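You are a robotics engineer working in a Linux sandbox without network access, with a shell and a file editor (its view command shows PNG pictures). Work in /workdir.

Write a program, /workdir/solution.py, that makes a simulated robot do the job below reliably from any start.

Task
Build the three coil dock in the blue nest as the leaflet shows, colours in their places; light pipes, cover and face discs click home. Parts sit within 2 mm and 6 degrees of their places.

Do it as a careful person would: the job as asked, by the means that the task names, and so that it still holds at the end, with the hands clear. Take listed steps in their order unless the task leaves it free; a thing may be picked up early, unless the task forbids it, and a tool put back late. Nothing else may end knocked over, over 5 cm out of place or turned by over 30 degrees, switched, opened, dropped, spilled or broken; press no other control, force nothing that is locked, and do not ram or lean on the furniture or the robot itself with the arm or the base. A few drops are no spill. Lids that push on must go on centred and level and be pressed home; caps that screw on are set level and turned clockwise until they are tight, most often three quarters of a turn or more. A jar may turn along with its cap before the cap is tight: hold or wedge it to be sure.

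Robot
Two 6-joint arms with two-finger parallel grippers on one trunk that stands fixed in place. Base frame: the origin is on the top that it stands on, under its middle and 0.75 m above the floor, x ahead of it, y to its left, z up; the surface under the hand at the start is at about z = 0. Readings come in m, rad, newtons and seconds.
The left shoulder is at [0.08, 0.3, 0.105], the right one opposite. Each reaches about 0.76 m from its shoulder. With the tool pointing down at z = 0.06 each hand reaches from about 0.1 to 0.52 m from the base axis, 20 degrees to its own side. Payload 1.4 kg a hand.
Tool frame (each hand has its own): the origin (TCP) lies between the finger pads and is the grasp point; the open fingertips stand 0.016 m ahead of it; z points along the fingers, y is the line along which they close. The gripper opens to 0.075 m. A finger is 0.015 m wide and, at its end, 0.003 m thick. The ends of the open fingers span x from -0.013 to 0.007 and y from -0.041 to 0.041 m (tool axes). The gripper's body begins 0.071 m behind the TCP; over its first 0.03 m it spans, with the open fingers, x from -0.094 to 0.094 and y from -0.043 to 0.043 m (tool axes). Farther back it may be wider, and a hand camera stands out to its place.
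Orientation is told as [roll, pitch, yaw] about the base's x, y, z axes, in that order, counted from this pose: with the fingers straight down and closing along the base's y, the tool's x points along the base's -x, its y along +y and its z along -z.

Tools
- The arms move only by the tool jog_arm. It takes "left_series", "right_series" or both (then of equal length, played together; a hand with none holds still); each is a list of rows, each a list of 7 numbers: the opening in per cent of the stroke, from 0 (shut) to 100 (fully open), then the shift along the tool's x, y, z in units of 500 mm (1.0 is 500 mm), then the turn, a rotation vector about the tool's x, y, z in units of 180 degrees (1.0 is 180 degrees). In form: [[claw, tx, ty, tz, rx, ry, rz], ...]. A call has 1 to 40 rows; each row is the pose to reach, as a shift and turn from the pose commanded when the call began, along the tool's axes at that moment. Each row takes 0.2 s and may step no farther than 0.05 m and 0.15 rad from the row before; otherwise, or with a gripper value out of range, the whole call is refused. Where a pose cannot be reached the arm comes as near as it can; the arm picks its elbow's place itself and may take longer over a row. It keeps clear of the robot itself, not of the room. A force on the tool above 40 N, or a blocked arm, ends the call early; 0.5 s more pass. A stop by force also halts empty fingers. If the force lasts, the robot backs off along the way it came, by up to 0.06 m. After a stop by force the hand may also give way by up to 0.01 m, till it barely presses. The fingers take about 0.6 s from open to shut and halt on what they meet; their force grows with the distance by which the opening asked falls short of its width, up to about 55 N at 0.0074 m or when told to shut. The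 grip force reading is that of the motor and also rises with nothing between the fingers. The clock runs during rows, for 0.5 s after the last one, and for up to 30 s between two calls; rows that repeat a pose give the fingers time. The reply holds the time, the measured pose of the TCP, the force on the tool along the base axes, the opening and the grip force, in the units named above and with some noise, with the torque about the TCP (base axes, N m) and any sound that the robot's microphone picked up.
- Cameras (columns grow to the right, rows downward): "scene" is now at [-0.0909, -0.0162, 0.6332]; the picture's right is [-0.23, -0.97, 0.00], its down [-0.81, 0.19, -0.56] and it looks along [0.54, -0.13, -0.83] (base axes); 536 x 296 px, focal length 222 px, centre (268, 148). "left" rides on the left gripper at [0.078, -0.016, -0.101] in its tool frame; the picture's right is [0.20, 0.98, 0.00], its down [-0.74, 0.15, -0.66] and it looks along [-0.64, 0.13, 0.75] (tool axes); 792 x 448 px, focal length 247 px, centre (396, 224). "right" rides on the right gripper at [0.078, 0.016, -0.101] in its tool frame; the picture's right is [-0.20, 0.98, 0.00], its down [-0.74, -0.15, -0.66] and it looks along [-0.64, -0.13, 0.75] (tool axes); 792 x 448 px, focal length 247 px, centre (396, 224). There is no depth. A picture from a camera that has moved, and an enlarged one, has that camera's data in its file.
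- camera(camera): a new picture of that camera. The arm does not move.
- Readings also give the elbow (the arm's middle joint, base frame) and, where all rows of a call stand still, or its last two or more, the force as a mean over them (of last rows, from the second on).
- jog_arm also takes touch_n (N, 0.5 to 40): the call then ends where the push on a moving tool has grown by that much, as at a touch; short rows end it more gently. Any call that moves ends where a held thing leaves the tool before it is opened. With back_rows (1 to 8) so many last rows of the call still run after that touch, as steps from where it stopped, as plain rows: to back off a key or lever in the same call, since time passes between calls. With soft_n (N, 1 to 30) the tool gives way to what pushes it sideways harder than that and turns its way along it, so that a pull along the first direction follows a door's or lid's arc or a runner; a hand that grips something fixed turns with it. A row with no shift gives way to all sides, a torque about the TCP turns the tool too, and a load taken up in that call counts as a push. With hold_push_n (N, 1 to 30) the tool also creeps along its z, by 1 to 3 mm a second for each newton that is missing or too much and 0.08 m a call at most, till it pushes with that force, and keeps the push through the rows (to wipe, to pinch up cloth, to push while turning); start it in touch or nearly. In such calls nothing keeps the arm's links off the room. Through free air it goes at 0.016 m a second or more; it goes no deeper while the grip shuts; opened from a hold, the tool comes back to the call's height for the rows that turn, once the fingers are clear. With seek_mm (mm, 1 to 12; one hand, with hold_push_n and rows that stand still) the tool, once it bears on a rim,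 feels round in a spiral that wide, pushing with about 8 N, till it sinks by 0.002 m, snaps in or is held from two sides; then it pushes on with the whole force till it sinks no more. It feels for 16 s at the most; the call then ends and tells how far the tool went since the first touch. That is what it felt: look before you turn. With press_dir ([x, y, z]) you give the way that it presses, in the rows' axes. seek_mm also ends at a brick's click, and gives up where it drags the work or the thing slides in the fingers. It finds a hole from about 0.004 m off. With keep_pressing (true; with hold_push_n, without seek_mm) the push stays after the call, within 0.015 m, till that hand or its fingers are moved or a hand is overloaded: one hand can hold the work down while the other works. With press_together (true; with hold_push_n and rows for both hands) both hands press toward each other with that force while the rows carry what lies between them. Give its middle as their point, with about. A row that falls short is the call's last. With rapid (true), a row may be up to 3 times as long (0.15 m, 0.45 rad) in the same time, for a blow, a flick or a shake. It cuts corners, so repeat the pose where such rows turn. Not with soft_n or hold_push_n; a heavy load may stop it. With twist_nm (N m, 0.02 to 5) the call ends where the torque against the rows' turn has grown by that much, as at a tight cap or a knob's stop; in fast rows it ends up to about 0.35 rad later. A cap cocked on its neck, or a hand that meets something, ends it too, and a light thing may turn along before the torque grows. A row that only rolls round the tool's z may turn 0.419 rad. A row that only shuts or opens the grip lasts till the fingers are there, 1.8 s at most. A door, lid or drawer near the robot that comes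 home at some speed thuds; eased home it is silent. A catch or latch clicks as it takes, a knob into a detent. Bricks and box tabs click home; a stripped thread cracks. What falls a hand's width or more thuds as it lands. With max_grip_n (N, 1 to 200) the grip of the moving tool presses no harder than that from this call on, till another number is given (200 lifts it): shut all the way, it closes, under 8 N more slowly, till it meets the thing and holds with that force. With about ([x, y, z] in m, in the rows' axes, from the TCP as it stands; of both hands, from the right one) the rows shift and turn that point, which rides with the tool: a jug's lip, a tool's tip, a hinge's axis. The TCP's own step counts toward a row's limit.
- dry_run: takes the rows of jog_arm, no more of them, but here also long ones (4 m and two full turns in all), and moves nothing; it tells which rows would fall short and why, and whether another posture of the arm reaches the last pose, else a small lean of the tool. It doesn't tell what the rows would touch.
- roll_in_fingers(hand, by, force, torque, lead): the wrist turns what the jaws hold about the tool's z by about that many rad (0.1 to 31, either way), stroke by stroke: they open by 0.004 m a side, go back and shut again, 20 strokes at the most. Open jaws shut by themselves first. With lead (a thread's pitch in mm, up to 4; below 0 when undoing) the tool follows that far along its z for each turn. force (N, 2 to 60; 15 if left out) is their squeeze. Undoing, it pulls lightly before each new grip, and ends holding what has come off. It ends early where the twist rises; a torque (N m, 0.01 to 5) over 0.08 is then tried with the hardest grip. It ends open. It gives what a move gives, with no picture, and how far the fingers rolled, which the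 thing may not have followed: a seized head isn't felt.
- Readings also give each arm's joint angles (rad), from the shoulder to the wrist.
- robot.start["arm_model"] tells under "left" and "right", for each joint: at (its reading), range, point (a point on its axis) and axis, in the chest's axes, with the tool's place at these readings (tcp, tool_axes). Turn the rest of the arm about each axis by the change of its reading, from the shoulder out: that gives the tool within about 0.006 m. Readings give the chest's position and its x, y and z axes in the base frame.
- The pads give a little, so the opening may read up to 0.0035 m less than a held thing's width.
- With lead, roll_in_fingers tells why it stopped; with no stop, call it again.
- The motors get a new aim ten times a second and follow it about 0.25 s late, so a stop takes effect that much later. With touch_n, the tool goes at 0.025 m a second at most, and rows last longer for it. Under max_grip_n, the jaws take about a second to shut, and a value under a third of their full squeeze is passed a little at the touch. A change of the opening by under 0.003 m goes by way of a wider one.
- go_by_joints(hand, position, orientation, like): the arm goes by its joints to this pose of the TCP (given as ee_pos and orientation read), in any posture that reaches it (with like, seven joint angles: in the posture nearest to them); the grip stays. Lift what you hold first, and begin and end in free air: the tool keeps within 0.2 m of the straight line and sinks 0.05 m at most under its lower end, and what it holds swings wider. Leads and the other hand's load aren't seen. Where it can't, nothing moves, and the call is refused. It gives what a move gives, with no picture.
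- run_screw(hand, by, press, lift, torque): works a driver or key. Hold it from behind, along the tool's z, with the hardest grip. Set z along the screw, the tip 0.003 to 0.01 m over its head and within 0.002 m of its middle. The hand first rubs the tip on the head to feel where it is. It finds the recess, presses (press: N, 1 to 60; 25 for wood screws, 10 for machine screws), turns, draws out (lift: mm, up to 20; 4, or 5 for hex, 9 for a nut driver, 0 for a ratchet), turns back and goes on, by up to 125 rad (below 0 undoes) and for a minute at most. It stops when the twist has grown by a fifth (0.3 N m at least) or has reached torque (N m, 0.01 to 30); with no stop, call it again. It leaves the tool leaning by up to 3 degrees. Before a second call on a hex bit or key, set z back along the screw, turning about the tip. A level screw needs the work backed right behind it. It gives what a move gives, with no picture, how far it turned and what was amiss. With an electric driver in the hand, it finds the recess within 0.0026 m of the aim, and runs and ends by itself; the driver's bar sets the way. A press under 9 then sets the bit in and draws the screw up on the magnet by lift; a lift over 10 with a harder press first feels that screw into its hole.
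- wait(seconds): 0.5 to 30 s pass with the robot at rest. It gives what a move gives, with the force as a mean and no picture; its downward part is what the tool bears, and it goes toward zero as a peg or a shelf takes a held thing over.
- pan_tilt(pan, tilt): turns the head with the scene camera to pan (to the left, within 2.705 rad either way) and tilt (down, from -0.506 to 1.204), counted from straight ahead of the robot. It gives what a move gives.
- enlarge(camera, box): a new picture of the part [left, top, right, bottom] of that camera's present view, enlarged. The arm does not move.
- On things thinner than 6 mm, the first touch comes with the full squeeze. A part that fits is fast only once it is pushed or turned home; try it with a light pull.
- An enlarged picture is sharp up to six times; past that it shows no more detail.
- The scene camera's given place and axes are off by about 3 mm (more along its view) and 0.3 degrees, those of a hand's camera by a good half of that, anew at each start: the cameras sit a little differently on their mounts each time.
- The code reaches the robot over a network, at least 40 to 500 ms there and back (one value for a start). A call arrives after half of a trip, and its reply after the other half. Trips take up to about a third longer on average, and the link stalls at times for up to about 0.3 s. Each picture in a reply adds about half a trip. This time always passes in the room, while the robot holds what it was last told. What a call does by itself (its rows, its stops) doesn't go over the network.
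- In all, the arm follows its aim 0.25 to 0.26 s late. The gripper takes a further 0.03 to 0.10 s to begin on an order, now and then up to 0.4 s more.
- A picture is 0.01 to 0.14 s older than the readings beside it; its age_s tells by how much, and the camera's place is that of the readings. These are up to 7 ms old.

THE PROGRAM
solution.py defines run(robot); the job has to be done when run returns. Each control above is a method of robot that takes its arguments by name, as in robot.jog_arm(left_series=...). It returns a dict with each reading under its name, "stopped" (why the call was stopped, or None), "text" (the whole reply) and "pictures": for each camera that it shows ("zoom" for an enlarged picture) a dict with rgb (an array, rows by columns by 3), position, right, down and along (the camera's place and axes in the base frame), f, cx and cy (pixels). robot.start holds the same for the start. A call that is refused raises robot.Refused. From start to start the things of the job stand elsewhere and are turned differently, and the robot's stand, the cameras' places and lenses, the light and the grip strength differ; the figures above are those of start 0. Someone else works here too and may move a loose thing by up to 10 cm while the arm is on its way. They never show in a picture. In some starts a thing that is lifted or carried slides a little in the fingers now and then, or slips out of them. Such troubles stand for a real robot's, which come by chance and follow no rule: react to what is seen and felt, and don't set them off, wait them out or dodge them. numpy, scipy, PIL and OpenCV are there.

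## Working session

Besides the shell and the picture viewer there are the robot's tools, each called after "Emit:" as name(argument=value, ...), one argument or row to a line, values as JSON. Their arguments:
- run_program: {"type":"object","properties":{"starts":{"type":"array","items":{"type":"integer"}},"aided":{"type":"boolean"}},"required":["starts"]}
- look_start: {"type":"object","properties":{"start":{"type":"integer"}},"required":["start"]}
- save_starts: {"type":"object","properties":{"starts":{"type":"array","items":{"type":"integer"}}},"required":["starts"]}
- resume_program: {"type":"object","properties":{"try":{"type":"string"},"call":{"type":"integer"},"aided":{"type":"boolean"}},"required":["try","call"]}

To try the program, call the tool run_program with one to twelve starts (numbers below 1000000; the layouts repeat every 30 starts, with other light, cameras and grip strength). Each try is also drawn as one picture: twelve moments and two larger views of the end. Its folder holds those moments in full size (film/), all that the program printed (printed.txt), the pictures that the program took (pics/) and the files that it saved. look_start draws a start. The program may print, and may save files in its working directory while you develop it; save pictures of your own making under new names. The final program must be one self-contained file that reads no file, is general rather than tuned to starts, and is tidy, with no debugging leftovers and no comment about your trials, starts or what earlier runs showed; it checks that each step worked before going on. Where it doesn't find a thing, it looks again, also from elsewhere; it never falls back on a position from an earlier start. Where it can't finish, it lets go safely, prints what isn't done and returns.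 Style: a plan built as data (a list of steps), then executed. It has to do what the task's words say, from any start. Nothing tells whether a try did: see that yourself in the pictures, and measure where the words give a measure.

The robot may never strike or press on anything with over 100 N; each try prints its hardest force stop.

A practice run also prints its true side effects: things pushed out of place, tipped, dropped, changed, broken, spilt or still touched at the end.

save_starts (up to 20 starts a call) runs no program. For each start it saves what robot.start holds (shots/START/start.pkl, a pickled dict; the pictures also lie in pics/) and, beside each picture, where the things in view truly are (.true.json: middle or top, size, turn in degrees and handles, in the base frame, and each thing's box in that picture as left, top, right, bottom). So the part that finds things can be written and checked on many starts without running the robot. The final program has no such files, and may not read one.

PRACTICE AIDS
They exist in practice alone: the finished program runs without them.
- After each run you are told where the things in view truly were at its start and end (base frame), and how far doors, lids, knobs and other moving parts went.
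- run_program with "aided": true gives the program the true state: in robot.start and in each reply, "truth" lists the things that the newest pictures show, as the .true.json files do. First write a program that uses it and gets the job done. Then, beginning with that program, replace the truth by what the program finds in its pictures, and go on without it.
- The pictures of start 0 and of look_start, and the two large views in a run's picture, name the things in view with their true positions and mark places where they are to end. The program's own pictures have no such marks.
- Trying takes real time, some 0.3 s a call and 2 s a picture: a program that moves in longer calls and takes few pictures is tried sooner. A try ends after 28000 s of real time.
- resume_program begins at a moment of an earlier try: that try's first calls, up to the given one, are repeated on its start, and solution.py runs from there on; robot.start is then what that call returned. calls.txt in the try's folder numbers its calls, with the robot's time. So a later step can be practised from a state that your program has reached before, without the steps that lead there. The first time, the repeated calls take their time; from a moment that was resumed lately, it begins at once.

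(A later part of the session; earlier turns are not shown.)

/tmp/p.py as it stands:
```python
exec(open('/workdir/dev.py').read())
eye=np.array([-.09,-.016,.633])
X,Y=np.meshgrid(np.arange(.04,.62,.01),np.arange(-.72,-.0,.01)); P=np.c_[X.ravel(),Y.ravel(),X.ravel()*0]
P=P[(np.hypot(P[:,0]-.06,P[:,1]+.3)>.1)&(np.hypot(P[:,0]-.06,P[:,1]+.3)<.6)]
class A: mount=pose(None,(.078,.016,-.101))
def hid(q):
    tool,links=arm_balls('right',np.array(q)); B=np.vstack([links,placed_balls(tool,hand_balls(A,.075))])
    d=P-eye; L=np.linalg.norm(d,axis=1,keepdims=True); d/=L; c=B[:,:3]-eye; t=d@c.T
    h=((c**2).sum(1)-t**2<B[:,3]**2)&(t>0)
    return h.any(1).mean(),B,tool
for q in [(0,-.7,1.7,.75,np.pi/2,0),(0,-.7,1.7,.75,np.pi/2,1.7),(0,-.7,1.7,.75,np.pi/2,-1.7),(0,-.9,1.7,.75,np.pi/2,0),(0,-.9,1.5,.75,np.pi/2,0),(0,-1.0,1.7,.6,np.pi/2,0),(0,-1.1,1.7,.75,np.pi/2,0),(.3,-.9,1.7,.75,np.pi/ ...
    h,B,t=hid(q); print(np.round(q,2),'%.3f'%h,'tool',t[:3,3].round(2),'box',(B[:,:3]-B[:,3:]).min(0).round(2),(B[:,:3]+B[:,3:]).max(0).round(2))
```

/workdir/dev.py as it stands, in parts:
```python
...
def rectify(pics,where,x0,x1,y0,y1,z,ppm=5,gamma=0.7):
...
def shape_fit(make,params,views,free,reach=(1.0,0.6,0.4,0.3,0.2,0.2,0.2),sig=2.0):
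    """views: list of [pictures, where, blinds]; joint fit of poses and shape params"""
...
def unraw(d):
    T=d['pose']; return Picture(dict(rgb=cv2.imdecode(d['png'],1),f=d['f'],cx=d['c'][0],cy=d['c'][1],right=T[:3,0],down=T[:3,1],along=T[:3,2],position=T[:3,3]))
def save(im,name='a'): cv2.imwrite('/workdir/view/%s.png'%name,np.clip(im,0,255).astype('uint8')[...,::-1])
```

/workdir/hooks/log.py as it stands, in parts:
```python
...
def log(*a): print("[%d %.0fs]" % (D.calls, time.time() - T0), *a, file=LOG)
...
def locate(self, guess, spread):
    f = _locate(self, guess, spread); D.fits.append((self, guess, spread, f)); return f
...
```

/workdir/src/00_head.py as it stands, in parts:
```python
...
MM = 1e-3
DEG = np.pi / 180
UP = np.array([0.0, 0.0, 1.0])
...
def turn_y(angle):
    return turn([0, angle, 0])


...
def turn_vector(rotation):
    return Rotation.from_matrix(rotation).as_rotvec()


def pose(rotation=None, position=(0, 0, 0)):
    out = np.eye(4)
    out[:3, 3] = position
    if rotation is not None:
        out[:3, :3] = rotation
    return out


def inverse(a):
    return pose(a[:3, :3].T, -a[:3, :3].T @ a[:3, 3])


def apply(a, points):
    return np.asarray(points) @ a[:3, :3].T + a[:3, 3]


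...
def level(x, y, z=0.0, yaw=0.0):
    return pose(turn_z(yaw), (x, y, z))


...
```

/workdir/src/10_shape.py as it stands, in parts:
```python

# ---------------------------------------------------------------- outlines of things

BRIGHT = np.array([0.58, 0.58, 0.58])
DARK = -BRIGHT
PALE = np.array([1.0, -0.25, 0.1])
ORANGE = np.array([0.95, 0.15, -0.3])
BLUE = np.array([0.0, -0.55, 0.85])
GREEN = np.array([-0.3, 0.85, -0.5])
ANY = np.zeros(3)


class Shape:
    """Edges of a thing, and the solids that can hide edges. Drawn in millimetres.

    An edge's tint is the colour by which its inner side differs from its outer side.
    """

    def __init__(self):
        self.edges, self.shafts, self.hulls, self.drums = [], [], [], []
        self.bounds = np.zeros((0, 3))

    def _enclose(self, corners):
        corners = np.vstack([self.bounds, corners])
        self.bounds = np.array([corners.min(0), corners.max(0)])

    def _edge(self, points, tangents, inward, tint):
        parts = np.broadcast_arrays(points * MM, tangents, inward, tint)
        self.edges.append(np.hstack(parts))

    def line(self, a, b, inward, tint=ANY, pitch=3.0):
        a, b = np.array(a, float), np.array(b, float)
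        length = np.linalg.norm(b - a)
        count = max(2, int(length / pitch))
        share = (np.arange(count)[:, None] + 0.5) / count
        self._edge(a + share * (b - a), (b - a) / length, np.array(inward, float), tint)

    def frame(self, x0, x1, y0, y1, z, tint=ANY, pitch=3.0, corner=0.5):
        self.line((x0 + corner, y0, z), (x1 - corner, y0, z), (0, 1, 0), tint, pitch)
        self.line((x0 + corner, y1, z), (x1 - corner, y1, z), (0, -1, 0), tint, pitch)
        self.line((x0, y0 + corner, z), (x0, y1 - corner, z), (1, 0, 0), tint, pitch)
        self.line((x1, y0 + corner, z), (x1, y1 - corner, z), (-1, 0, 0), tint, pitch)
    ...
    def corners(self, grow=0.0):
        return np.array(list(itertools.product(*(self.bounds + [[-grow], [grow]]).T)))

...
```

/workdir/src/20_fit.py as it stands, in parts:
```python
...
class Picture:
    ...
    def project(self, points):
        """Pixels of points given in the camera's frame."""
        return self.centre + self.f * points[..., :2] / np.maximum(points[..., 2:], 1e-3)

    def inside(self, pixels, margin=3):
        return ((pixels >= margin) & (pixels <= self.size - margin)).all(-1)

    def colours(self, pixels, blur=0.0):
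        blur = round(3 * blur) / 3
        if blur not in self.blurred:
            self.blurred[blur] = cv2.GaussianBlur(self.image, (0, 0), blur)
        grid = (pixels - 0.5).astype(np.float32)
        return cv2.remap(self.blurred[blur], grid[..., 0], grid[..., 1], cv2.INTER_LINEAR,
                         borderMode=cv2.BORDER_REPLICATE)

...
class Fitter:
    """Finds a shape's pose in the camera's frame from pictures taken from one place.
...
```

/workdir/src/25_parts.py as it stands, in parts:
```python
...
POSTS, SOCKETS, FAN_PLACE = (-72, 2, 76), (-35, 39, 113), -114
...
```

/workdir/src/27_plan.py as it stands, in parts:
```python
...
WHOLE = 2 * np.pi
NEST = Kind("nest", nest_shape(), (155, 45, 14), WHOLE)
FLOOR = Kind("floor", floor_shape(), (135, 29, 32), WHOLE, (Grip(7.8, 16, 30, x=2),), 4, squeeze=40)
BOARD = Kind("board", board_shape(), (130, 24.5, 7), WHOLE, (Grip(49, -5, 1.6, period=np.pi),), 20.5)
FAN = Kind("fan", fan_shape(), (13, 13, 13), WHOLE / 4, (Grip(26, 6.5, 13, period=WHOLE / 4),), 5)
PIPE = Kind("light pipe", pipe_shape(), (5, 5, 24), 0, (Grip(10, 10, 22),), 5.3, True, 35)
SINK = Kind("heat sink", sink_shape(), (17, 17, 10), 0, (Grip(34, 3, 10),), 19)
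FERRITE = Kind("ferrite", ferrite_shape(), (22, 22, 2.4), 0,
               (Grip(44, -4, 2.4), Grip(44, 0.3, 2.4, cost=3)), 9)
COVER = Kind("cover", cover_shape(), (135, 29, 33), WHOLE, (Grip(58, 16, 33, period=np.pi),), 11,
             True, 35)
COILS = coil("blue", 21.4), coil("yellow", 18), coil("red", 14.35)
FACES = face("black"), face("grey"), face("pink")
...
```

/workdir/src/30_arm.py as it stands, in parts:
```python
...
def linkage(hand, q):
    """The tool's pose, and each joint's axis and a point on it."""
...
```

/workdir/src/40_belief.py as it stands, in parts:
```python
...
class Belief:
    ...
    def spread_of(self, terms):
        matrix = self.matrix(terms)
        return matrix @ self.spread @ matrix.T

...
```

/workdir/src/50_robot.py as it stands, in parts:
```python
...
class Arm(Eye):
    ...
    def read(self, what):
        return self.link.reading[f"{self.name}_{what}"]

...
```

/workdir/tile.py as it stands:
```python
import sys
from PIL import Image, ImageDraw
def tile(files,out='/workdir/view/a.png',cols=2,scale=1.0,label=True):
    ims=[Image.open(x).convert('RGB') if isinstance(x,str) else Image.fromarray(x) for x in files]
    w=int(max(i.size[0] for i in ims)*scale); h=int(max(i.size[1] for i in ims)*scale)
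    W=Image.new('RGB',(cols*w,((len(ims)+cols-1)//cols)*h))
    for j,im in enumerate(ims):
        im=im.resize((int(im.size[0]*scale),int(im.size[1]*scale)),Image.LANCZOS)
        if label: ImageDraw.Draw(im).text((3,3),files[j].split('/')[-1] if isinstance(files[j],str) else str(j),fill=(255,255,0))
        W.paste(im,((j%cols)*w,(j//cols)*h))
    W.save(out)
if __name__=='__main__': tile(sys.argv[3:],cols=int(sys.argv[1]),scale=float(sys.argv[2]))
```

```bash
cd /workdir && sed -i '/^for q in/,$d' /tmp/p.py && cat >> /tmp/p.py <<'E'
R=[]
for q2 in np.arange(-1.1,-.3,.1):
  for q3 in np.arange(1.0,2.2,.1):
    for pitch in (-1.5,-1.75,-2.):
      for q6 in (0,1.5):
        q=(0,q2,q3,pitch+np.pi-q2-q3,np.pi/2,q6); w=linkage('right',np.array(q))[2][4]
        if w[0]<.115: continue
        h,B,t=hid(q); R.append((h,np.round(q,2),w[0].round(3),t[:3,3].round(2),(B[:,:3]-B[:,3:]).min(0).round(2),(B[:,:3]+B[:,3:]).max(0).round(2)))
R.sort(key=lambda r:r[0])
for r in R[:4]+[r for r in R if r[1][5]==0][:4]+[r for r in R if r[1][5]==0 and sum(r[1][1:4])>1.3][:4]: print(*r)
E
python /tmp/p.py
```

```text
0.05738769150869904 [ 0.   -0.8   1.7   0.74  1.57  1.5 ] 0.119 [ 0.28 -0.26  0.47] [-0.17 -0.36  0.06] [ 0.3  -0.16  0.57]
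0.05738769150869904 [ 0.   -0.8   1.7   0.49  1.57  0.  ] 0.118 [ 0.29 -0.3   0.49] [-0.17 -0.36  0.06] [ 0.31 -0.24  0.59]
0.05738769150869904 [ 0.   -0.8   1.7   0.49  1.57  1.5 ] 0.118 [ 0.28 -0.26  0.53] [-0.17 -0.36  0.06] [ 0.31 -0.16  0.59]
0.06024409244352116 [ 0.   -0.7   1.5   0.84  1.57  0.  ] 0.118 [ 0.28 -0.3   0.46] [-0.15 -0.36  0.06] [ 0.3  -0.24  0.6 ]
0.05738769150869904 [ 0.   -0.8   1.7   0.49  1.57  0.  ] 0.118 [ 0.29 -0.3   0.49] [-0.17 -0.36  0.06] [ 0.31 -0.24  0.59]
0.06024409244352116 [ 0.   -0.7   1.5   0.84  1.57  0.  ] 0.118 [ 0.28 -0.3   0.46] [-0.15 -0.36  0.06] [ 0.3  -0.24  0.6 ]
0.06024409244352116 [ 0.   -0.7   1.5   0.59  1.57  0.  ] 0.117 [ 0.29 -0.3   0.52] [-0.15 -0.36  0.06] [ 0.31 -0.24  0.62]
0.07348740586860555 [ 0.   -0.7   1.6   0.49  1.57  0.  ] 0.137 [ 0.31 -0.3   0.51] [-0.15 -0.36  0.06] [ 0.33 -0.24  0.6 ]
0.05738769150869904 [ 0.   -0.8   1.7   0.49  1.57  0.  ] 0.118 [ 0.29 -0.3   0.49] [-0.17 -0.36  0.06] [ 0.31 -0.24  0.59]
0.06024409244352116 [ 0.   -0.7   1.5   0.84  1.57  0.  ] 0.118 [ 0.28 -0.3   0.46] [-0.15 -0.36  0.06] [ 0.3  -0.24  0.6 ]
0.06024409244352116 [ 0.   -0.7   1.5   0.59  1.57  0.  ] 0.117 [ 0.29 -0.3   0.52] [-0.15 -0.36  0.06] [ 0.31 -0.24  0.62]
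0.07348740586860555 [ 0.   -0.7   1.6   0.49  1.57  0.  ] 0.137 [ 0.31 -0.3   0.51] [-0.15 -0.36  0.06] [ 0.33 -0.24  0.6 ]
```

```bash
cd /workdir && sed -i 's/^PARKED = .*/PARKED = np.array([0.0, -0.7, 1.55, 0.6, np.pi \/ 2, 0.0])/' src/60_room.py && cat > /tmp/m.py <<'E'
exec(open('/workdir/dev.py').read())
ims=[]
for f in sys.argv[1:]:
    S=pickle.load(open(glob.glob('/workdir/runs/*_start%s/survey.pkl'%f)[-1],'rb'))
    X,Y=np.meshgrid(np.arange(.78,-.05,-.0022),np.arange(.85,-.8,-.0022),indexing='ij'); P=np.stack([X,Y,X*0+.005],-1)
    out=np.zeros(X.shape+(3,))
    for v in S['views']:
        for t in v['tiles']:
            p=unraw(t); L=apply(inverse(p.pose),P); px=p.project(L); m=p.inside(px,1)&(L[...,2]>0); out[m]=p.colours(px,.7)[m]
    ims.append(out.astype('uint8'))
tile(ims,cols=2)
E
python /tmp/m.py 30 31 34 36 38 39
```

```text
(no output)
```

View /workdir/view/a.png

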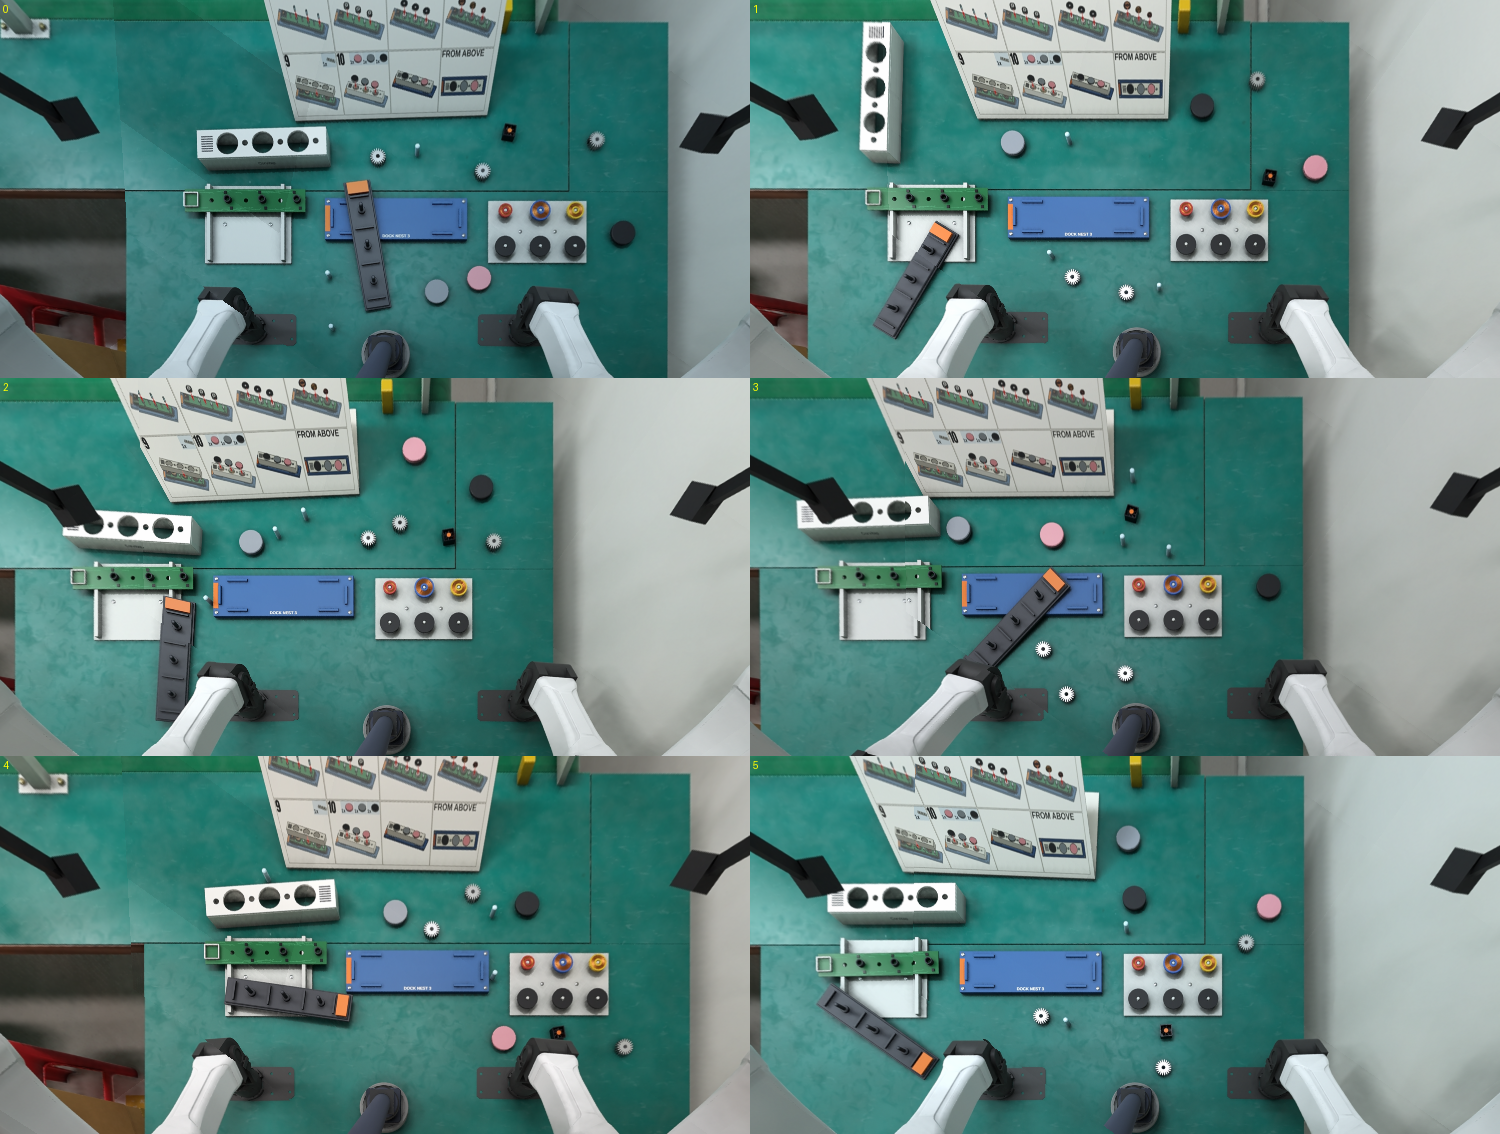

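```bash
cd /workdir && sed -i 's/^PARKED = .*/PARKED = np.array([0.0, -0.7, 1.55, 0.6, np.pi \/ 2, 1.4])/' src/60_room.py && cat >> dev.py <<'E'
KINDS = {"dock floor": FLOOR, "green circuit board": BOARD, "small fan": FAN, "light pipe": PIPE, "finned heat sink": SINK, "ferrite disc": FERRITE, "blue rimmed coil": COILS[0], "yellow rimmed coil": COILS[1], "red rimmed coil": COILS[2], "white dock cover": COVER, "black face disc": FACES[0], "grey face disc": FACES[1], "pink face disc": FACES[2]}
def truth_things(T):
    out=[]
    for t in T:
        k=KINDS.get(t['name'])
        if k: out.append((k,level(*t["centre"][:2], t["centre"][2] - .016 if k is FLOOR else t["foot_top_z"][0], t["yaw"] * DEG),t['tilt']))
    f=[w[:3,3] for k,w,_ in out if k is FERRITE]
    if len(f)==3: out.append((NEST,level(f[0][0]+.063,max(p[1] for p in f)+.235,0,-90*DEG),0))
    return out
def surveys():
    for f in sorted(glob.glob('/workdir/runs/*/survey.pkl')): yield f.split('/')[-2],pickle.load(open(f,'rb'))
E
cat > /tmp/c.py <<'E'
exec(open('/workdir/dev.py').read())
from collections import defaultdict
def feat(c):
    c=np.log(c+8.); return np.stack([c[...,0]-c[...,1],c[...,2]-c[...,1],np.log(np.exp(c).mean(-1))],-1)
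def ring(r,z,x=0,n=12): a=np.arange(n)*WHOLE/n; return np.c_[x+r*np.cos(a),r*np.sin(a),a*0+z]
def grid(xs,ys,z): return np.array([(x,y,z) for x in xs for y in ys],float)
PT={NEST:dict(plate=grid(range(-120,121,20),(-20,0,20),10),orange=grid([-148],(-20,0,20),11)),FLOOR:dict(body=grid((-85,-55,-15,20,55,95),(-16,16),7.5),orange=grid([-118],(-12,0,12),11.5)),
BOARD:dict(body=grid((-90,-55,-15,20,58,95),(-14,0,14),1.6),frame=grid((-128.6,-99.4),(-8,0,8),6.5)),FAN:dict(hub=ring(2,13),body=ring(9,13)),PIPE:dict(top=ring(2,24),side=ring(0,14,n=1)),SINK:dict(top=ring(8,10),hole=ring(1,10)),
FERRITE:dict(top=ring(14,2.4),peg=ring(1,2.4),tray=ring(32,-12)),COVER:dict(top=grid((-90,-35,39,113),(-20,20),33),hole=np.vstack([ring(12,33,x) for x in POSTS]))}
for k in COILS: PT[k]=dict(rim=ring(k.size[0]-1.5,4),copper=ring((k.size[0]+5)/2,4),hub=ring(6.2,4))
for k in FACES: PT[k]=dict(top=ring(14,11),bench=ring(50,0))
V=defaultdict(list); E=[]
for name,S in surveys():
    for v in S['views']:
        pics=[unraw(t) for t in v['tiles']]; cam=pics[0].pose; W=unraw(v['whole']); f=feat(W.image); teal=(f[...,0]<-.3)&(abs(f[...,1]+.05)<.15); ref=np.median(f[teal][:,2])
        white=(abs(f[...,0])<.15)&(abs(f[...,1])<.15)&(f[...,2]>ref+.4); V['white',''].append(np.median(f[white],0)-(0,0,ref))
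        for k,w,tilt in truth_things(S['truth']):
            g=inverse(cam)@w
            if not W.inside(W.project(g[:3,3]),12): continue
            near=[p for p in pics if p.inside(p.project(apply(g,k.shape.corners(.02))),-150).any()]
            fit=Fitter(near,k.shape).locate(g,spread_of(max(.3,tilt)*DEG,DEG,5*MM,1*MM))
            V[k.name,'support'].append([fit.support,fit.count,np.linalg.norm(fit.step[3:5])/MM])
            if k is NEST: E.append((name,(w[:3,:3]@fit.step[3:]/MM).round(1).tolist()))
            if fit.support<.6: continue
            for n,P in PT[k].items():
                L=apply(fit.pose,P*MM); c=[]
                for p in near:
                    px=p.project(L); m=p.inside(px,1)
                    if m.any(): c+=list(p.colours(px[None])[0][m])
                if c: V[k.name,n].append(np.median(feat(np.array(c)),0)-(0,0,ref))
for k,v in sorted(V.items()):
    print('%-26s'%(' '.join(k)),len(v),*['[%s]'%' '.join('%.2f'%x for x in np.percentile(c,(3,25,50,75,97))) for c in np.array(v).T])
print(E)
E
time python /tmp/c.py
```

```text
black face disc bench      17 [-1.14 -1.05 -0.98 -0.94 -0.67] [-0.10 -0.09 -0.06 -0.04 -0.02] [-0.23 -0.15 -0.12 -0.04 0.06]
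black face disc support    17 [0.92 0.93 0.94 0.94 0.95] [89.00 91.00 91.00 92.00 92.00] [0.93 2.45 3.96 5.90 10.55]
black face disc top        17 [-0.13 -0.09 -0.05 -0.02 0.01] [0.02 0.04 0.06 0.08 0.10] [-0.76 -0.64 -0.55 -0.49 -0.37]
blue coil copper           27 [0.47 0.50 0.53 0.56 0.58] [-0.71 -0.68 -0.66 -0.64 -0.62] [-0.21 -0.15 -0.12 -0.08 -0.04]
blue coil hub              27 [-0.57 -0.46 -0.37 -0.30 -0.21] [0.44 0.49 0.52 0.56 0.60] [0.10 0.16 0.21 0.31 0.33]
blue coil rim              27 [-0.56 -0.43 -0.32 -0.26 -0.17] [0.42 0.45 0.49 0.54 0.59] [0.08 0.15 0.19 0.30 0.32]
blue coil support          27 [0.93 0.94 0.95 0.95 0.95] [145.46 147.00 147.00 147.00 148.00] [0.88 2.58 3.56 5.60 9.10]
board body                 24 [-0.90 -0.79 -0.77 -0.74 -0.55] [-0.44 -0.43 -0.41 -0.37 -0.31] [-0.26 -0.12 -0.08 -0.02 0.17]
board frame                21 [-0.11 -0.09 -0.08 -0.02 0.00] [-0.07 -0.04 -0.02 -0.01 0.00] [0.55 0.79 0.85 0.91 0.95]
board support              24 [0.87 0.89 0.91 0.91 0.92] [350.00 432.25 435.00 435.00 435.31] [1.14 2.74 3.86 6.74 10.91]
cover hole                 23 [-0.35 -0.25 -0.13 -0.07 -0.02] [-0.09 -0.08 -0.06 -0.03 -0.01] [-0.78 -0.63 -0.55 -0.45 -0.38]
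cover support              23 [0.84 0.95 0.96 0.96 0.97] [245.34 430.00 430.00 430.00 430.00] [1.02 2.64 4.08 7.67 11.73]
cover top                  23 [-0.07 -0.01 0.00 0.01 0.04] [-0.04 -0.02 -0.01 0.00 0.03] [0.79 0.92 0.95 0.97 1.01]
fan body                   24 [-0.08 -0.04 -0.00 0.02 0.09] [0.01 0.03 0.06 0.08 0.11] [-2.21 -1.96 -1.76 -1.56 -1.01]
fan hub                    24 [0.30 0.53 0.57 0.61 0.65] [-0.89 -0.80 -0.73 -0.70 -0.31] [0.03 0.31 0.35 0.39 0.47]
fan support                24 [0.78 0.89 0.92 0.94 0.94] [136.76 144.00 144.00 144.00 144.00] [2.22 3.07 4.33 7.78 13.52]
ferrite peg                80 [-0.09 -0.04 -0.02 -0.00 0.02] [-0.04 -0.02 -0.01 0.00 0.03] [0.65 0.73 0.75 0.79 0.84]
ferrite support            80 [0.93 0.95 0.96 0.96 0.97] [89.37 93.00 94.00 94.00 94.00] [0.54 2.45 3.64 5.64 9.76]
ferrite top                80 [-0.10 -0.04 -0.02 0.00 0.03] [0.00 0.02 0.03 0.05 0.08] [-0.65 -0.57 -0.51 -0.43 -0.31]
ferrite tray               80 [-0.10 -0.05 -0.03 -0.01 0.02] [-0.03 -0.02 -0.01 0.01 0.03] [0.53 0.62 0.65 0.70 0.76]
floor body                 24 [-0.12 -0.05 -0.04 -0.01 0.01] [0.04 0.05 0.07 0.08 0.11] [-0.25 -0.04 0.03 0.06 0.12]
floor orange               24 [0.37 0.47 0.50 0.55 0.57] [-0.63 -0.58 -0.54 -0.48 -0.41] [0.36 0.43 0.47 0.54 0.57]
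floor support              24 [0.83 0.89 0.92 0.95 0.96] [487.84 550.75 553.50 557.00 581.72] [1.14 2.67 4.68 6.02 8.61]
grey face disc bench       16 [-1.01 -0.97 -0.93 -0.87 -0.70] [-0.09 -0.08 -0.05 -0.04 -0.00] [-0.15 -0.08 -0.04 0.06 0.11]
grey face disc support     16 [0.94 0.95 0.95 0.95 0.96] [89.45 91.00 91.00 91.00 92.00] [1.14 3.29 4.36 6.49 9.27]
grey face disc top         16 [-0.13 -0.11 -0.06 -0.03 -0.01] [0.04 0.04 0.07 0.08 0.10] [0.40 0.45 0.50 0.55 0.63]
heat sink hole             77 [-0.27 -0.12 -0.04 -0.01 0.02] [-0.02 0.00 0.02 0.05 0.10] [-1.18 -0.67 -0.38 -0.31 -0.19]
heat sink support          77 [0.96 0.96 0.96 0.97 0.97] [175.28 184.00 184.00 184.00 184.00] [1.13 2.54 3.80 6.52 10.52]
heat sink top              77 [-0.10 -0.04 -0.02 0.00 0.02] [-0.03 -0.01 0.00 0.01 0.04] [0.53 0.61 0.72 0.92 1.05]
light pipe side            82 [-0.49 -0.42 -0.34 -0.25 -0.18] [-0.00 0.02 0.04 0.05 0.09] [-0.35 -0.14 -0.00 0.22 0.73]
light pipe support         82 [0.77 0.87 0.89 0.91 0.93] [80.29 82.00 82.00 82.00 83.00] [0.74 2.46 4.27 6.93 9.62]
light pipe top             82 [-0.19 -0.14 -0.11 -0.10 -0.07] [-0.01 0.00 0.01 0.02 0.06] [0.82 0.87 0.91 0.95 0.98]
nest orange                28 [0.41 0.49 0.51 0.53 0.55] [-0.64 -0.59 -0.56 -0.52 -0.46] [0.40 0.46 0.49 0.50 0.52]
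nest plate                 28 [-0.43 -0.39 -0.35 -0.33 -0.06] [0.09 0.34 0.36 0.38 0.40] [0.07 0.27 0.31 0.36 0.37]
nest support               28 [0.74 0.85 0.88 0.90 0.91] [403.00 406.00 408.00 409.00 416.00] [0.75 2.41 3.52 5.74 9.76]
pink face disc bench       5 [-1.09 -1.09 -1.02 -1.01 -1.01] [-0.05 -0.05 -0.04 -0.03 -0.03] [-0.22 -0.16 -0.14 -0.09 -0.08]
pink face disc support     5 [0.85 0.95 0.95 0.95 0.95] [91.00 91.00 91.00 92.00 92.00] [1.33 2.61 7.53 11.48 12.29]
pink face disc top         5 [0.26 0.26 0.28 0.28 0.29] [0.09 0.09 0.09 0.12 0.12] [0.57 0.59 0.61 0.65 0.66]
red coil copper            28 [0.47 0.53 0.55 0.59 0.63] [-0.63 -0.58 -0.55 -0.54 -0.44] [-0.03 0.02 0.03 0.07 0.12]
red coil hub               28 [0.76 0.82 0.91 0.99 1.10] [-0.15 -0.12 -0.09 -0.05 -0.03] [0.01 0.09 0.14 0.27 0.31]
red coil rim               28 [0.71 0.78 0.86 0.95 1.07] [-0.18 -0.12 -0.09 -0.06 -0.04] [-0.05 0.06 0.11 0.23 0.29]
red coil support           28 [0.93 0.94 0.95 0.95 0.96] [147.00 147.00 148.00 148.00 148.00] [0.65 2.43 3.62 5.84 8.93]
white                      28 [-0.07 -0.02 -0.01 0.02 0.03] [-0.06 -0.04 -0.03 -0.02 0.01] [0.52 0.57 0.64 0.68 0.70]
yellow coil copper         26 [0.43 0.48 0.51 0.53 0.55] [-0.77 -0.71 -0.69 -0.64 -0.62] [-0.15 -0.10 -0.05 -0.00 0.11]
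yellow coil hub            26 [0.09 0.15 0.17 0.18 0.21] [-1.37 -1.29 -1.05 -1.00 -0.89] [0.40 0.43 0.45 0.50 0.55]
yellow coil rim            26 [0.09 0.14 0.16 0.17 0.21] [-1.30 -1.14 -0.88 -0.84 -0.74] [0.41 0.44 0.46 0.52 0.56]
yellow coil support        26 [0.93 0.94 0.95 0.95 0.95] [142.00 147.00 147.00 148.00 148.00] [1.18 2.74 3.76 5.54 9.39]
[('011_start14', [-1.0, -5.6, 1.3]), ('011_start14', [-5.4, 0.1, -0.8]), ('011_start20', [4.9, -3.1, 0.7]), ('011_start20', [-0.1, -6.6, -0.9]), ('011_start25', [-2.4, 0.9, -1.6]), ('011_start25', [-0.8, 0.1, -1.7]), ('012_start30', [-0.8, -4.5, 0.5]), ('012_start30', [-3.6, -0.0, 0.5]), ('012_start31', [1.8, 1.2, -1.8]), ('012_start31', [1.1, -2.3, -1.4]), ('012_start32', [-9.7, 0.4, -1.0]), ('012_start32', [-1.8, 10.0, 2.0]), ('012_start34', [0.6, 1.1, -2.8]), ('012_start34', [0.4, -3.3, -2.7]), ('012_start35', [-0.5, -0.6, -2.2]), ('012_start35', [-0.4, -3.1, -2.9]), ('012_start36', [1.5, 7.7, -1.5]), ('012_start36', [4.4, -0.8, -2.0]), ('012_start37', [-5.9, 0.6, -2.3]), ('012_start37', [-4.9, 3.8, -1.3]), ('012_start38', [-0.5, 2.1, 1.5]), ('012_start38', [3.6, 3.5, 1.8]), ('012_start39', [1.1, 2.5, 0.3]), ('012_start39', [3.1, 1.5, 0.1]), ('012_start40', [0.6, 1.9, -1.5]), ('012_start40', [0.5, -0.5, -1.9]), ('012_start41', [3.1, -0.0, -2.4]), ('012_start41', [-0.8, -5.6, -3.0])]
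real	1m59.253s
user	1m58.032s
sys	0m1.007s
```

```bash
cd /workdir && python - <<'E'
import re
p='src/10_shape.py'; s=open(p).read()
head='''

# ---------------------------------------------------------------- outlines of things

BRIGHT = np.array([0.58, 0.58, 0.58])
DARK = -BRIGHT
PALE = np.array([0.95, -0.3, -0.1])
ORANGE = np.array([0.95, 0.15, -0.3])
BLUE = np.array([0.0, -0.55, 0.85])
GREEN = np.array([-0.3, 0.85, -0.5])
ANY = np.zeros(3)


class Drum(namedtuple("Drum", "middle radius bottom top")):
    """An upright cylinder."""

    def shifted(self, shift):
        return Drum(self.middle + shift[:2], self.radius, self.bottom + shift[2], self.top + shift[2])

    def distances(self, points):
        aside = np.linalg.norm(points[:, :2] - self.middle, axis=1) - self.radius
        return np.maximum(aside, np.maximum(self.bottom - points[:, 2], points[:, 2] - self.top))

    def stops(self, points, rays, grow):
        offset, flat = points[:, :2] - self.middle, (rays[:, :2] ** 2).sum(1)
        middle = -(offset * rays[:, :2]).sum(1) / flat
        square = middle ** 2 - ((offset ** 2).sum(1) - (self.radius + grow) ** 2) / flat
        half = np.sqrt(np.maximum(square, 0))
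        ends = np.sort((np.array([self.bottom - grow, self.top + grow]) - points[:, 2:]) / rays[:, 2:])
        return np.maximum(middle - half, ends[:, 0]).clip(0) < np.minimum(middle + half, ends[:, 1]).clip(0, 1)

    def passes(self, points, rays, grow):
        """Which rays go in at one end and out at the other."""
        ends = [points + rays * (z - points[:, 2:]) / rays[:, 2:] for z in (self.bottom, self.top)]
        return np.all([np.linalg.norm(end[:, :2] - self.middle, axis=1) < self.radius - grow
                       for end in ends], axis=0)


class Hull(namedtuple("Hull", "planes holes")):
    """A convex solid, with drums as the holes through it."""

    def shifted(self, shift):
        normals = self.planes[:, :3]
        return Hull(np.c_[normals, self.planes[:, 3] - normals @ shift],
                    [hole.shifted(shift) for hole in self.holes])

    def distances(self, points):
        return (points @ self.planes[:, :3].T + self.planes[:, 3]).max(1)

    def stops(self, points, rays, grow):
        rate = rays @ self.planes[:, :3].T
        crossing = (grow - self.planes[:, 3] - points @ self.planes[:, :3].T) / rate
        stopped = (np.where(rate < 0, crossing, 0).max(1, initial=0)
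                   < np.where(rate > 0, crossing, 1).min(1, initial=1))
        for hole in self.holes:
            stopped &= ~hole.passes(points, rays, grow)
        return stopped


def circle(radius, z, count=12, x=0.0, y=0.0):
    angle = np.arange(count) * 2 * np.pi / count
    return np.c_[x + radius * np.cos(angle), y + radius * np.sin(angle), np.full(count, z)]


def lattice(*axes):
    return np.array(list(itertools.product(*axes)), float)


class Shape:
    """Edges of a thing, and the solids that can hide edges. Drawn in millimetres.

    An edge's tint is the colour by which its inner side differs from its outer side.
    """

    def __init__(self):
        self.edges, self.shafts, self.solids = [], [], []
        self.bounds = np.zeros((0, 3))

    def _enclose(self, corners):
        corners = np.vstack([self.bounds, corners])
        self.bounds = np.array([corners.min(0), corners.max(0)])

    def _edge(self, points, tangents, inward, tint):
        parts = np.broadcast_arrays(points * MM, tangents, inward, tint)
        self.edges.append(np.hstack(parts))

    def line(self, a, b, inward, tint=ANY, pitch=3.0):
        a, b = np.array(a, float), np.array(b, float)
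        length = np.linalg.norm(b - a)
        count = max(2, int(length / pitch))
        share = (np.arange(count)[:, None] + 0.5) / count
        self._edge(a + share * (b - a), (b - a) / length, np.array(inward, float), tint)

    def frame(self, x0, x1, y0, y1, z, tint=ANY, pitch=3.0, corner=0.5):
        self.line((x0 + corner, y0, z), (x1 - corner, y0, z), (0, 1, 0), tint, pitch)
        self.line((x0 + corner, y1, z), (x1 - corner, y1, z), (0, -1, 0), tint, pitch)
        self.line((x0, y0 + corner, z), (x0, y1 - corner, z), (1, 0, 0), tint, pitch)
        self.line((x1, y0 + corner, z), (x1, y1 - corner, z), (-1, 0, 0), tint, pitch)

    def ring(self, x, y, z, radius, tint=ANY, count=24):
        out = circle(1, 0, count)
        self._edge((x, y, z) + radius * out, np.cross(UP, out), -out, tint)

    def box(self, x0, x1, y0, y1, z0, z1, holes=()):
        """Holes are (x, radius) pairs on the middle line."""
        planes = np.c_[np.vstack([-np.eye(3), np.eye(3)]), np.array([x0, y0, z0, -x1, -y1, -z1]) * MM]
        self.solids.append(Hull(planes, [Drum(np.array([x * MM, 0]), radius * MM, z0 * MM, z1 * MM)
                                         for x, radius in holes]))
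        self._enclose(np.array([(x0, y0, z0), (x1, y1, z1)]) * MM)

    def hull(self, corners):
        self.solids.append(Hull(ConvexHull(np.array(corners) * MM).equations, []))
        self._enclose(np.array(corners) * MM)

    def drum(self, x, y, radius, z0, z1):
        self.solids.append(Drum(np.array([x, y]) * MM, radius * MM, z0 * MM, z1 * MM))
        self._enclose(np.array([(x - radius, y - radius, z0), (x + radius, y + radius, z1)]) * MM)

    def shaft(self, x, y, radius, z0, z1, tint=ANY, count=8):
        """An upright cylinder whose flanks are seen as edges."""
        self.drum(x, y, radius, z0, z1)
        self.shafts.append((self.solids[-1], tint, count))

    def add(self, other, x=0.0, z=0.0, edges=True):
        """Takes in another shape, set down at x and z (millimetres)."""
        shift = np.array([x, 0, z]) * MM
        self.solids += [solid.shifted(shift) for solid in other.solids]
        self._enclose(other.bounds + shift)
        if edges:
            self.edges += [edge + np.r_[shift, np.zeros(9)] for edge in other.edges]
            self.shafts += [(drum.shifted(shift), tint, count) for drum, tint, count in other.shafts]
        return self

    def corners(self, grow=0.0):
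        return lattice(*(self.bounds + [[-grow], [grow]]).T)

    def span(self):
        return np.ptp(np.vstack(self.edges)[:, :3], axis=0).max()

    def distances(self, points):
        """How far the points lie outside the solids, at least."""
        return np.min([solid.distances(points) for solid in self.solids], axis=0)

    def samples(self, eye):
        """Rows of point, tangent, inward and tint, for the edges that show from the eye."""
        rows = list(self.edges)
        for drum, tint, count in self.shafts:
            toward = eye[:2] - drum.middle
            if np.linalg.norm(toward) > 1.5 * drum.radius:
                spread = np.arccos(drum.radius / np.linalg.norm(toward))
                heights = np.linspace(drum.bottom, drum.top, 2 * count + 1)[1::2, None]
                for angle in np.arctan2(toward[1], toward[0]) + np.array([-spread, spread]):
                    out = np.array([np.cos(angle), np.sin(angle), 0])
                    points = np.r_[drum.middle, 0] + drum.radius * out + heights * UP
                    rows.append(np.hstack(np.broadcast_arrays(points, UP, -out, tint)))
        rows = np.vstack(rows)
        return rows[~self.hides(rows[:, :3], eye)]

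    def hides(self, points, eye, grow=-0.2 * MM):
        """Which points have one of the solids between them and the eye."""
        rays = eye - points
        rays[np.abs(rays) < 1e-9] = 1e-9
        hidden = np.zeros(len(points), bool)
        for solid in self.solids:
            hidden |= solid.stops(points, rays, grow)
        return hidden
'''
open(p,'w').write(head)
E
cat > /tmp/l.py <<'E'
exec(open('/workdir/dev.py').read())
def leaf(w=215,lean=38,z0=1,L=340):
    s=Shape(); d=np.array([np.sin(lean*DEG),0,np.cos(lean*DEG)]); f=np.array([0,0,z0])
    s.line(f+(0,-w,0),f+(0,w,0),d,ANY,10)
    for a in(-1,1): s.line(f+(0,a*w,0),f+(0,a*w,0)+d*L,(0,-a,0),ANY,10.3)
    s.line(f+(0,-w,0)+d*L,f+(0,w,0)+d*L,-d,ANY,10); s.box(-1,1,-1,1,-100,-99); return s
views=[];ims=[]
for name,S in surveys():
    N=[w for k,w,_ in truth_things(S['truth']) if k is NEST][0]
    v=S['views'][0 if N[1,3]>0 else 1]; pics=[unraw(t) for t in v['tiles']]; cam=pics[0].pose
    g=inverse(cam)@level(N[0,3]+.21,N[1,3]+.03); f=Fitter(pics,leaf()).locate(g,spread_of(2*DEG,3*DEG,15*MM,2*MM))
    w=cam@f.pose; print(name,'%.2f'%f.support,(w[:3,3]-N[:3,3]).round(3),(turn_vector(w[:3,:3])/DEG).round(1),end=' | ')
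    views.append([pics,f.pose,()])
p=shape_fit(leaf,dict(w=215,lean=38,z0=1,L=340),views,['w','lean','L'],reach=(12,8,6,4,3,2,1,1,.6),sig=20)
for pics,where,_ in views:
    T=where@pose(turn_y(p['lean']*DEG)@np.array([[0,0,-1],[-1,0,0],[0,1,0.]]))
    im=rectify(pics,T,-230,230,-10,p['L']+15,0,ppm=1.6,gamma=1); ims.append(im)
save(ims[0]); tile([np.hstack([i[240:400,540:],i[400:560,540:]]) for i in ims],out='/workdir/view/b.png',cols=4,scale=.95)
E
python /tmp/l.py
```

```text
011_start14 0.80 [ 0.193  0.001 -0.004] [-1.4  5.9  1.6] | 011_start20 0.72 [ 0.225  0.023 -0.004] [-1.6 -5.3 -1.5] | 011_start25 0.78 [ 0.228  0.033 -0.001] [ 3.  -5.1  1.5] | 012_start30 0.72 [ 0.227  0.011 -0.002] [-1.2 -6.3  0.5] | 012_start31 0.73 [ 0.225  0.017 -0.001] [-2.2 -5.7 -2.4] | 012_start32 0.70 [ 0.215  0.046 -0.003] [-1.7 -5.4 -1.7] | 012_start34 0.80 [0.219 0.047 0.002] [-3.  -5.9 -0.5] | 012_start35 0.74 [ 0.235  0.059 -0.003] [-3.1 -5.1 -3.3] | 012_start36 0.70 [0.222 0.041 0.   ] [-1.7 -6.7 -1.6] | 012_start37 0.83 [0.211 0.034 0.001] [-2.8 -5.7 -2.3] | 012_start38 0.71 [ 0.236  0.08  -0.001] [-0.5 -7.2 -1.5] | 012_start39 0.76 [ 0.211  0.074 -0.002] [-0.9  8.6  0.4] | 012_start40 0.75 [ 0.223  0.031 -0.003] [ 2.  -4.9  4.5] | 012_start41 0.80 [ 0.201  0.007 -0.003] [0.3 8.5 1.4] | w=213.60(0.33) lean=38.47(0.47) L=352.95(0.55)
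```

View /workdir/view/a.png

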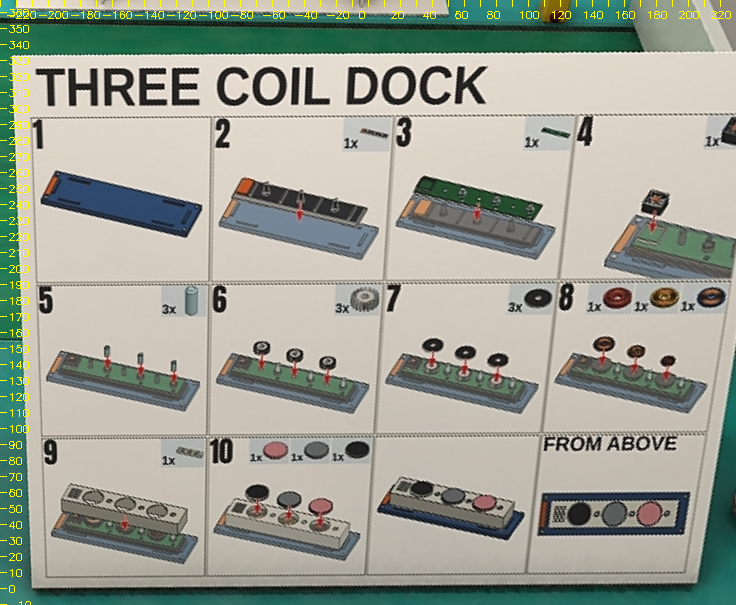

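View /workdir/view/b.png

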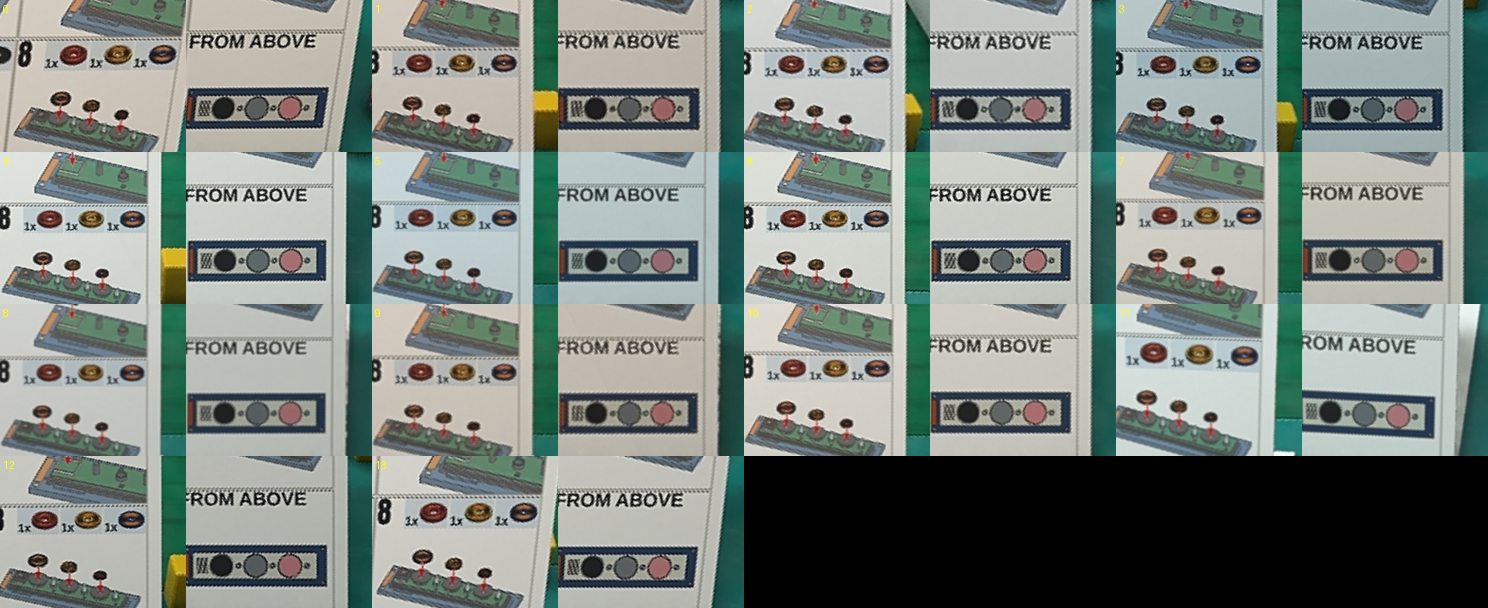

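```bash
cd /workdir && cat > /tmp/l2.py <<'E'
src=open('/tmp/l.py').read(); exec(src[:src.index('views=[]')])
Ss=list(surveys())[1:8]
for lean,L,w in ((30,310,213),(30,325,213),(25,300,213),(25,320,213),(33,325,213),(35,330,213)):
    out=[]
    for name,S in Ss:
        N=[x for k,x,_ in truth_things(S['truth']) if k is NEST][0]
        v=S['views'][0 if N[1,3]>0 else 1]; pics=[unraw(t) for t in v['tiles']]; cam=pics[0].pose
        g=inverse(cam)@level(N[0,3]+.22,N[1,3]+.04); f=Fitter(pics,leaf(w,lean,1,L)).locate(g,spread_of(1*DEG,3*DEG,20*MM,2*MM)); x=cam@f.pose
        out.append([f.support,*((x[:3,3]-N[:3,3])/MM),*(turn_vector(x[:3,:3])/DEG)])
    print(lean,L,w,np.median(out,0).round(2))
E
python /tmp/l2.py; grep -l leaflet shots/*/pics/*.true.json runs/*/pics/*.json 2>/dev/null | head -3; grep -h -i leaflet runs/*/log.txt runs/*/printed.txt | cut -c1-400 | head -3
```

```text
30 310 213 [  0.95 226.78  32.42  -5.76   0.13   0.63   0.43]
30 325 213 [  0.74 225.15  34.18  -3.35  -0.45   0.79  -0.48]
25 300 213 [  0.94 227.55  32.3   -1.    -1.68   3.7   -3.81]
25 320 213 [  0.74 227.39  33.5   -5.26  -0.45   3.13   0.02]
33 325 213 [  0.74 222.7   34.33  -3.27  -0.4   -1.48  -0.31]
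35 330 213 [  0.73 223.32  34.44  -2.23  -0.26  -2.99  -0.09]
```

```bash
cd /workdir && cat >> dev.py <<'E'
def sightings(pattern='011*',kind=None):
    for f in sorted(glob.glob('/workdir/runs/%s/ov/*.pkl'%pattern)):
        d=pickle.load(open(f,'rb'))
        if kind and not d['kind'].endswith(kind): continue
        d['name']=f.split('/')[-3].replace('_start','_')+':'+f[-7:-4]; d['pictures']=[unraw(p) for p in d['pics']]; B=[]
        for b in d['blinds']:
            s=Shape()
            s.solids=[Hull(h,[]) for h in b[0]]+[Drum(x[:2],*x[2:]) for x in b[1]] if len(b)==3 else [Hull(x[0],[Drum(*h) for h in x[1]]) if len(x)==2 else Drum(*x) for x in b[0]]
            B.append((s,b[-1]))
        d['blinds']=B; yield d
E
cat > /tmp/e.py <<'E'
exec(open('/workdir/dev.py').read())
ims=[]
def crop(d,k,m=.006,size=360):
    p=d['pictures'][0]; px=p.project(apply(d['pose'],k.shape.corners(m))); c=(px.min(0)+px.max(0))/2; h=np.ptp(px,axis=0).max()/2*.85
    M=np.array([[size/2/h,0,size/2-c[0]*size/2/h],[0,size/2/h,size/2-c[1]*size/2/h]]); im=cv2.warpAffine((255*(p.rgb/255.)**.6).astype('uint8'),M,(size,size),flags=cv2.INTER_CUBIC)
    return im
for k,ns in ((FERRITE,(1,2,3,5,-1,-2,10,11)),(COILS[1],(1,2,4,-1)),(FAN,(2,5,10,-1))):
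    D=[d for d in sightings('011_start2*',k.name)]
    ims+=[crop(D[n],k) for n in ns]
tile(ims,cols=4)
E
python /tmp/e.py
```

```text
(no output)
```

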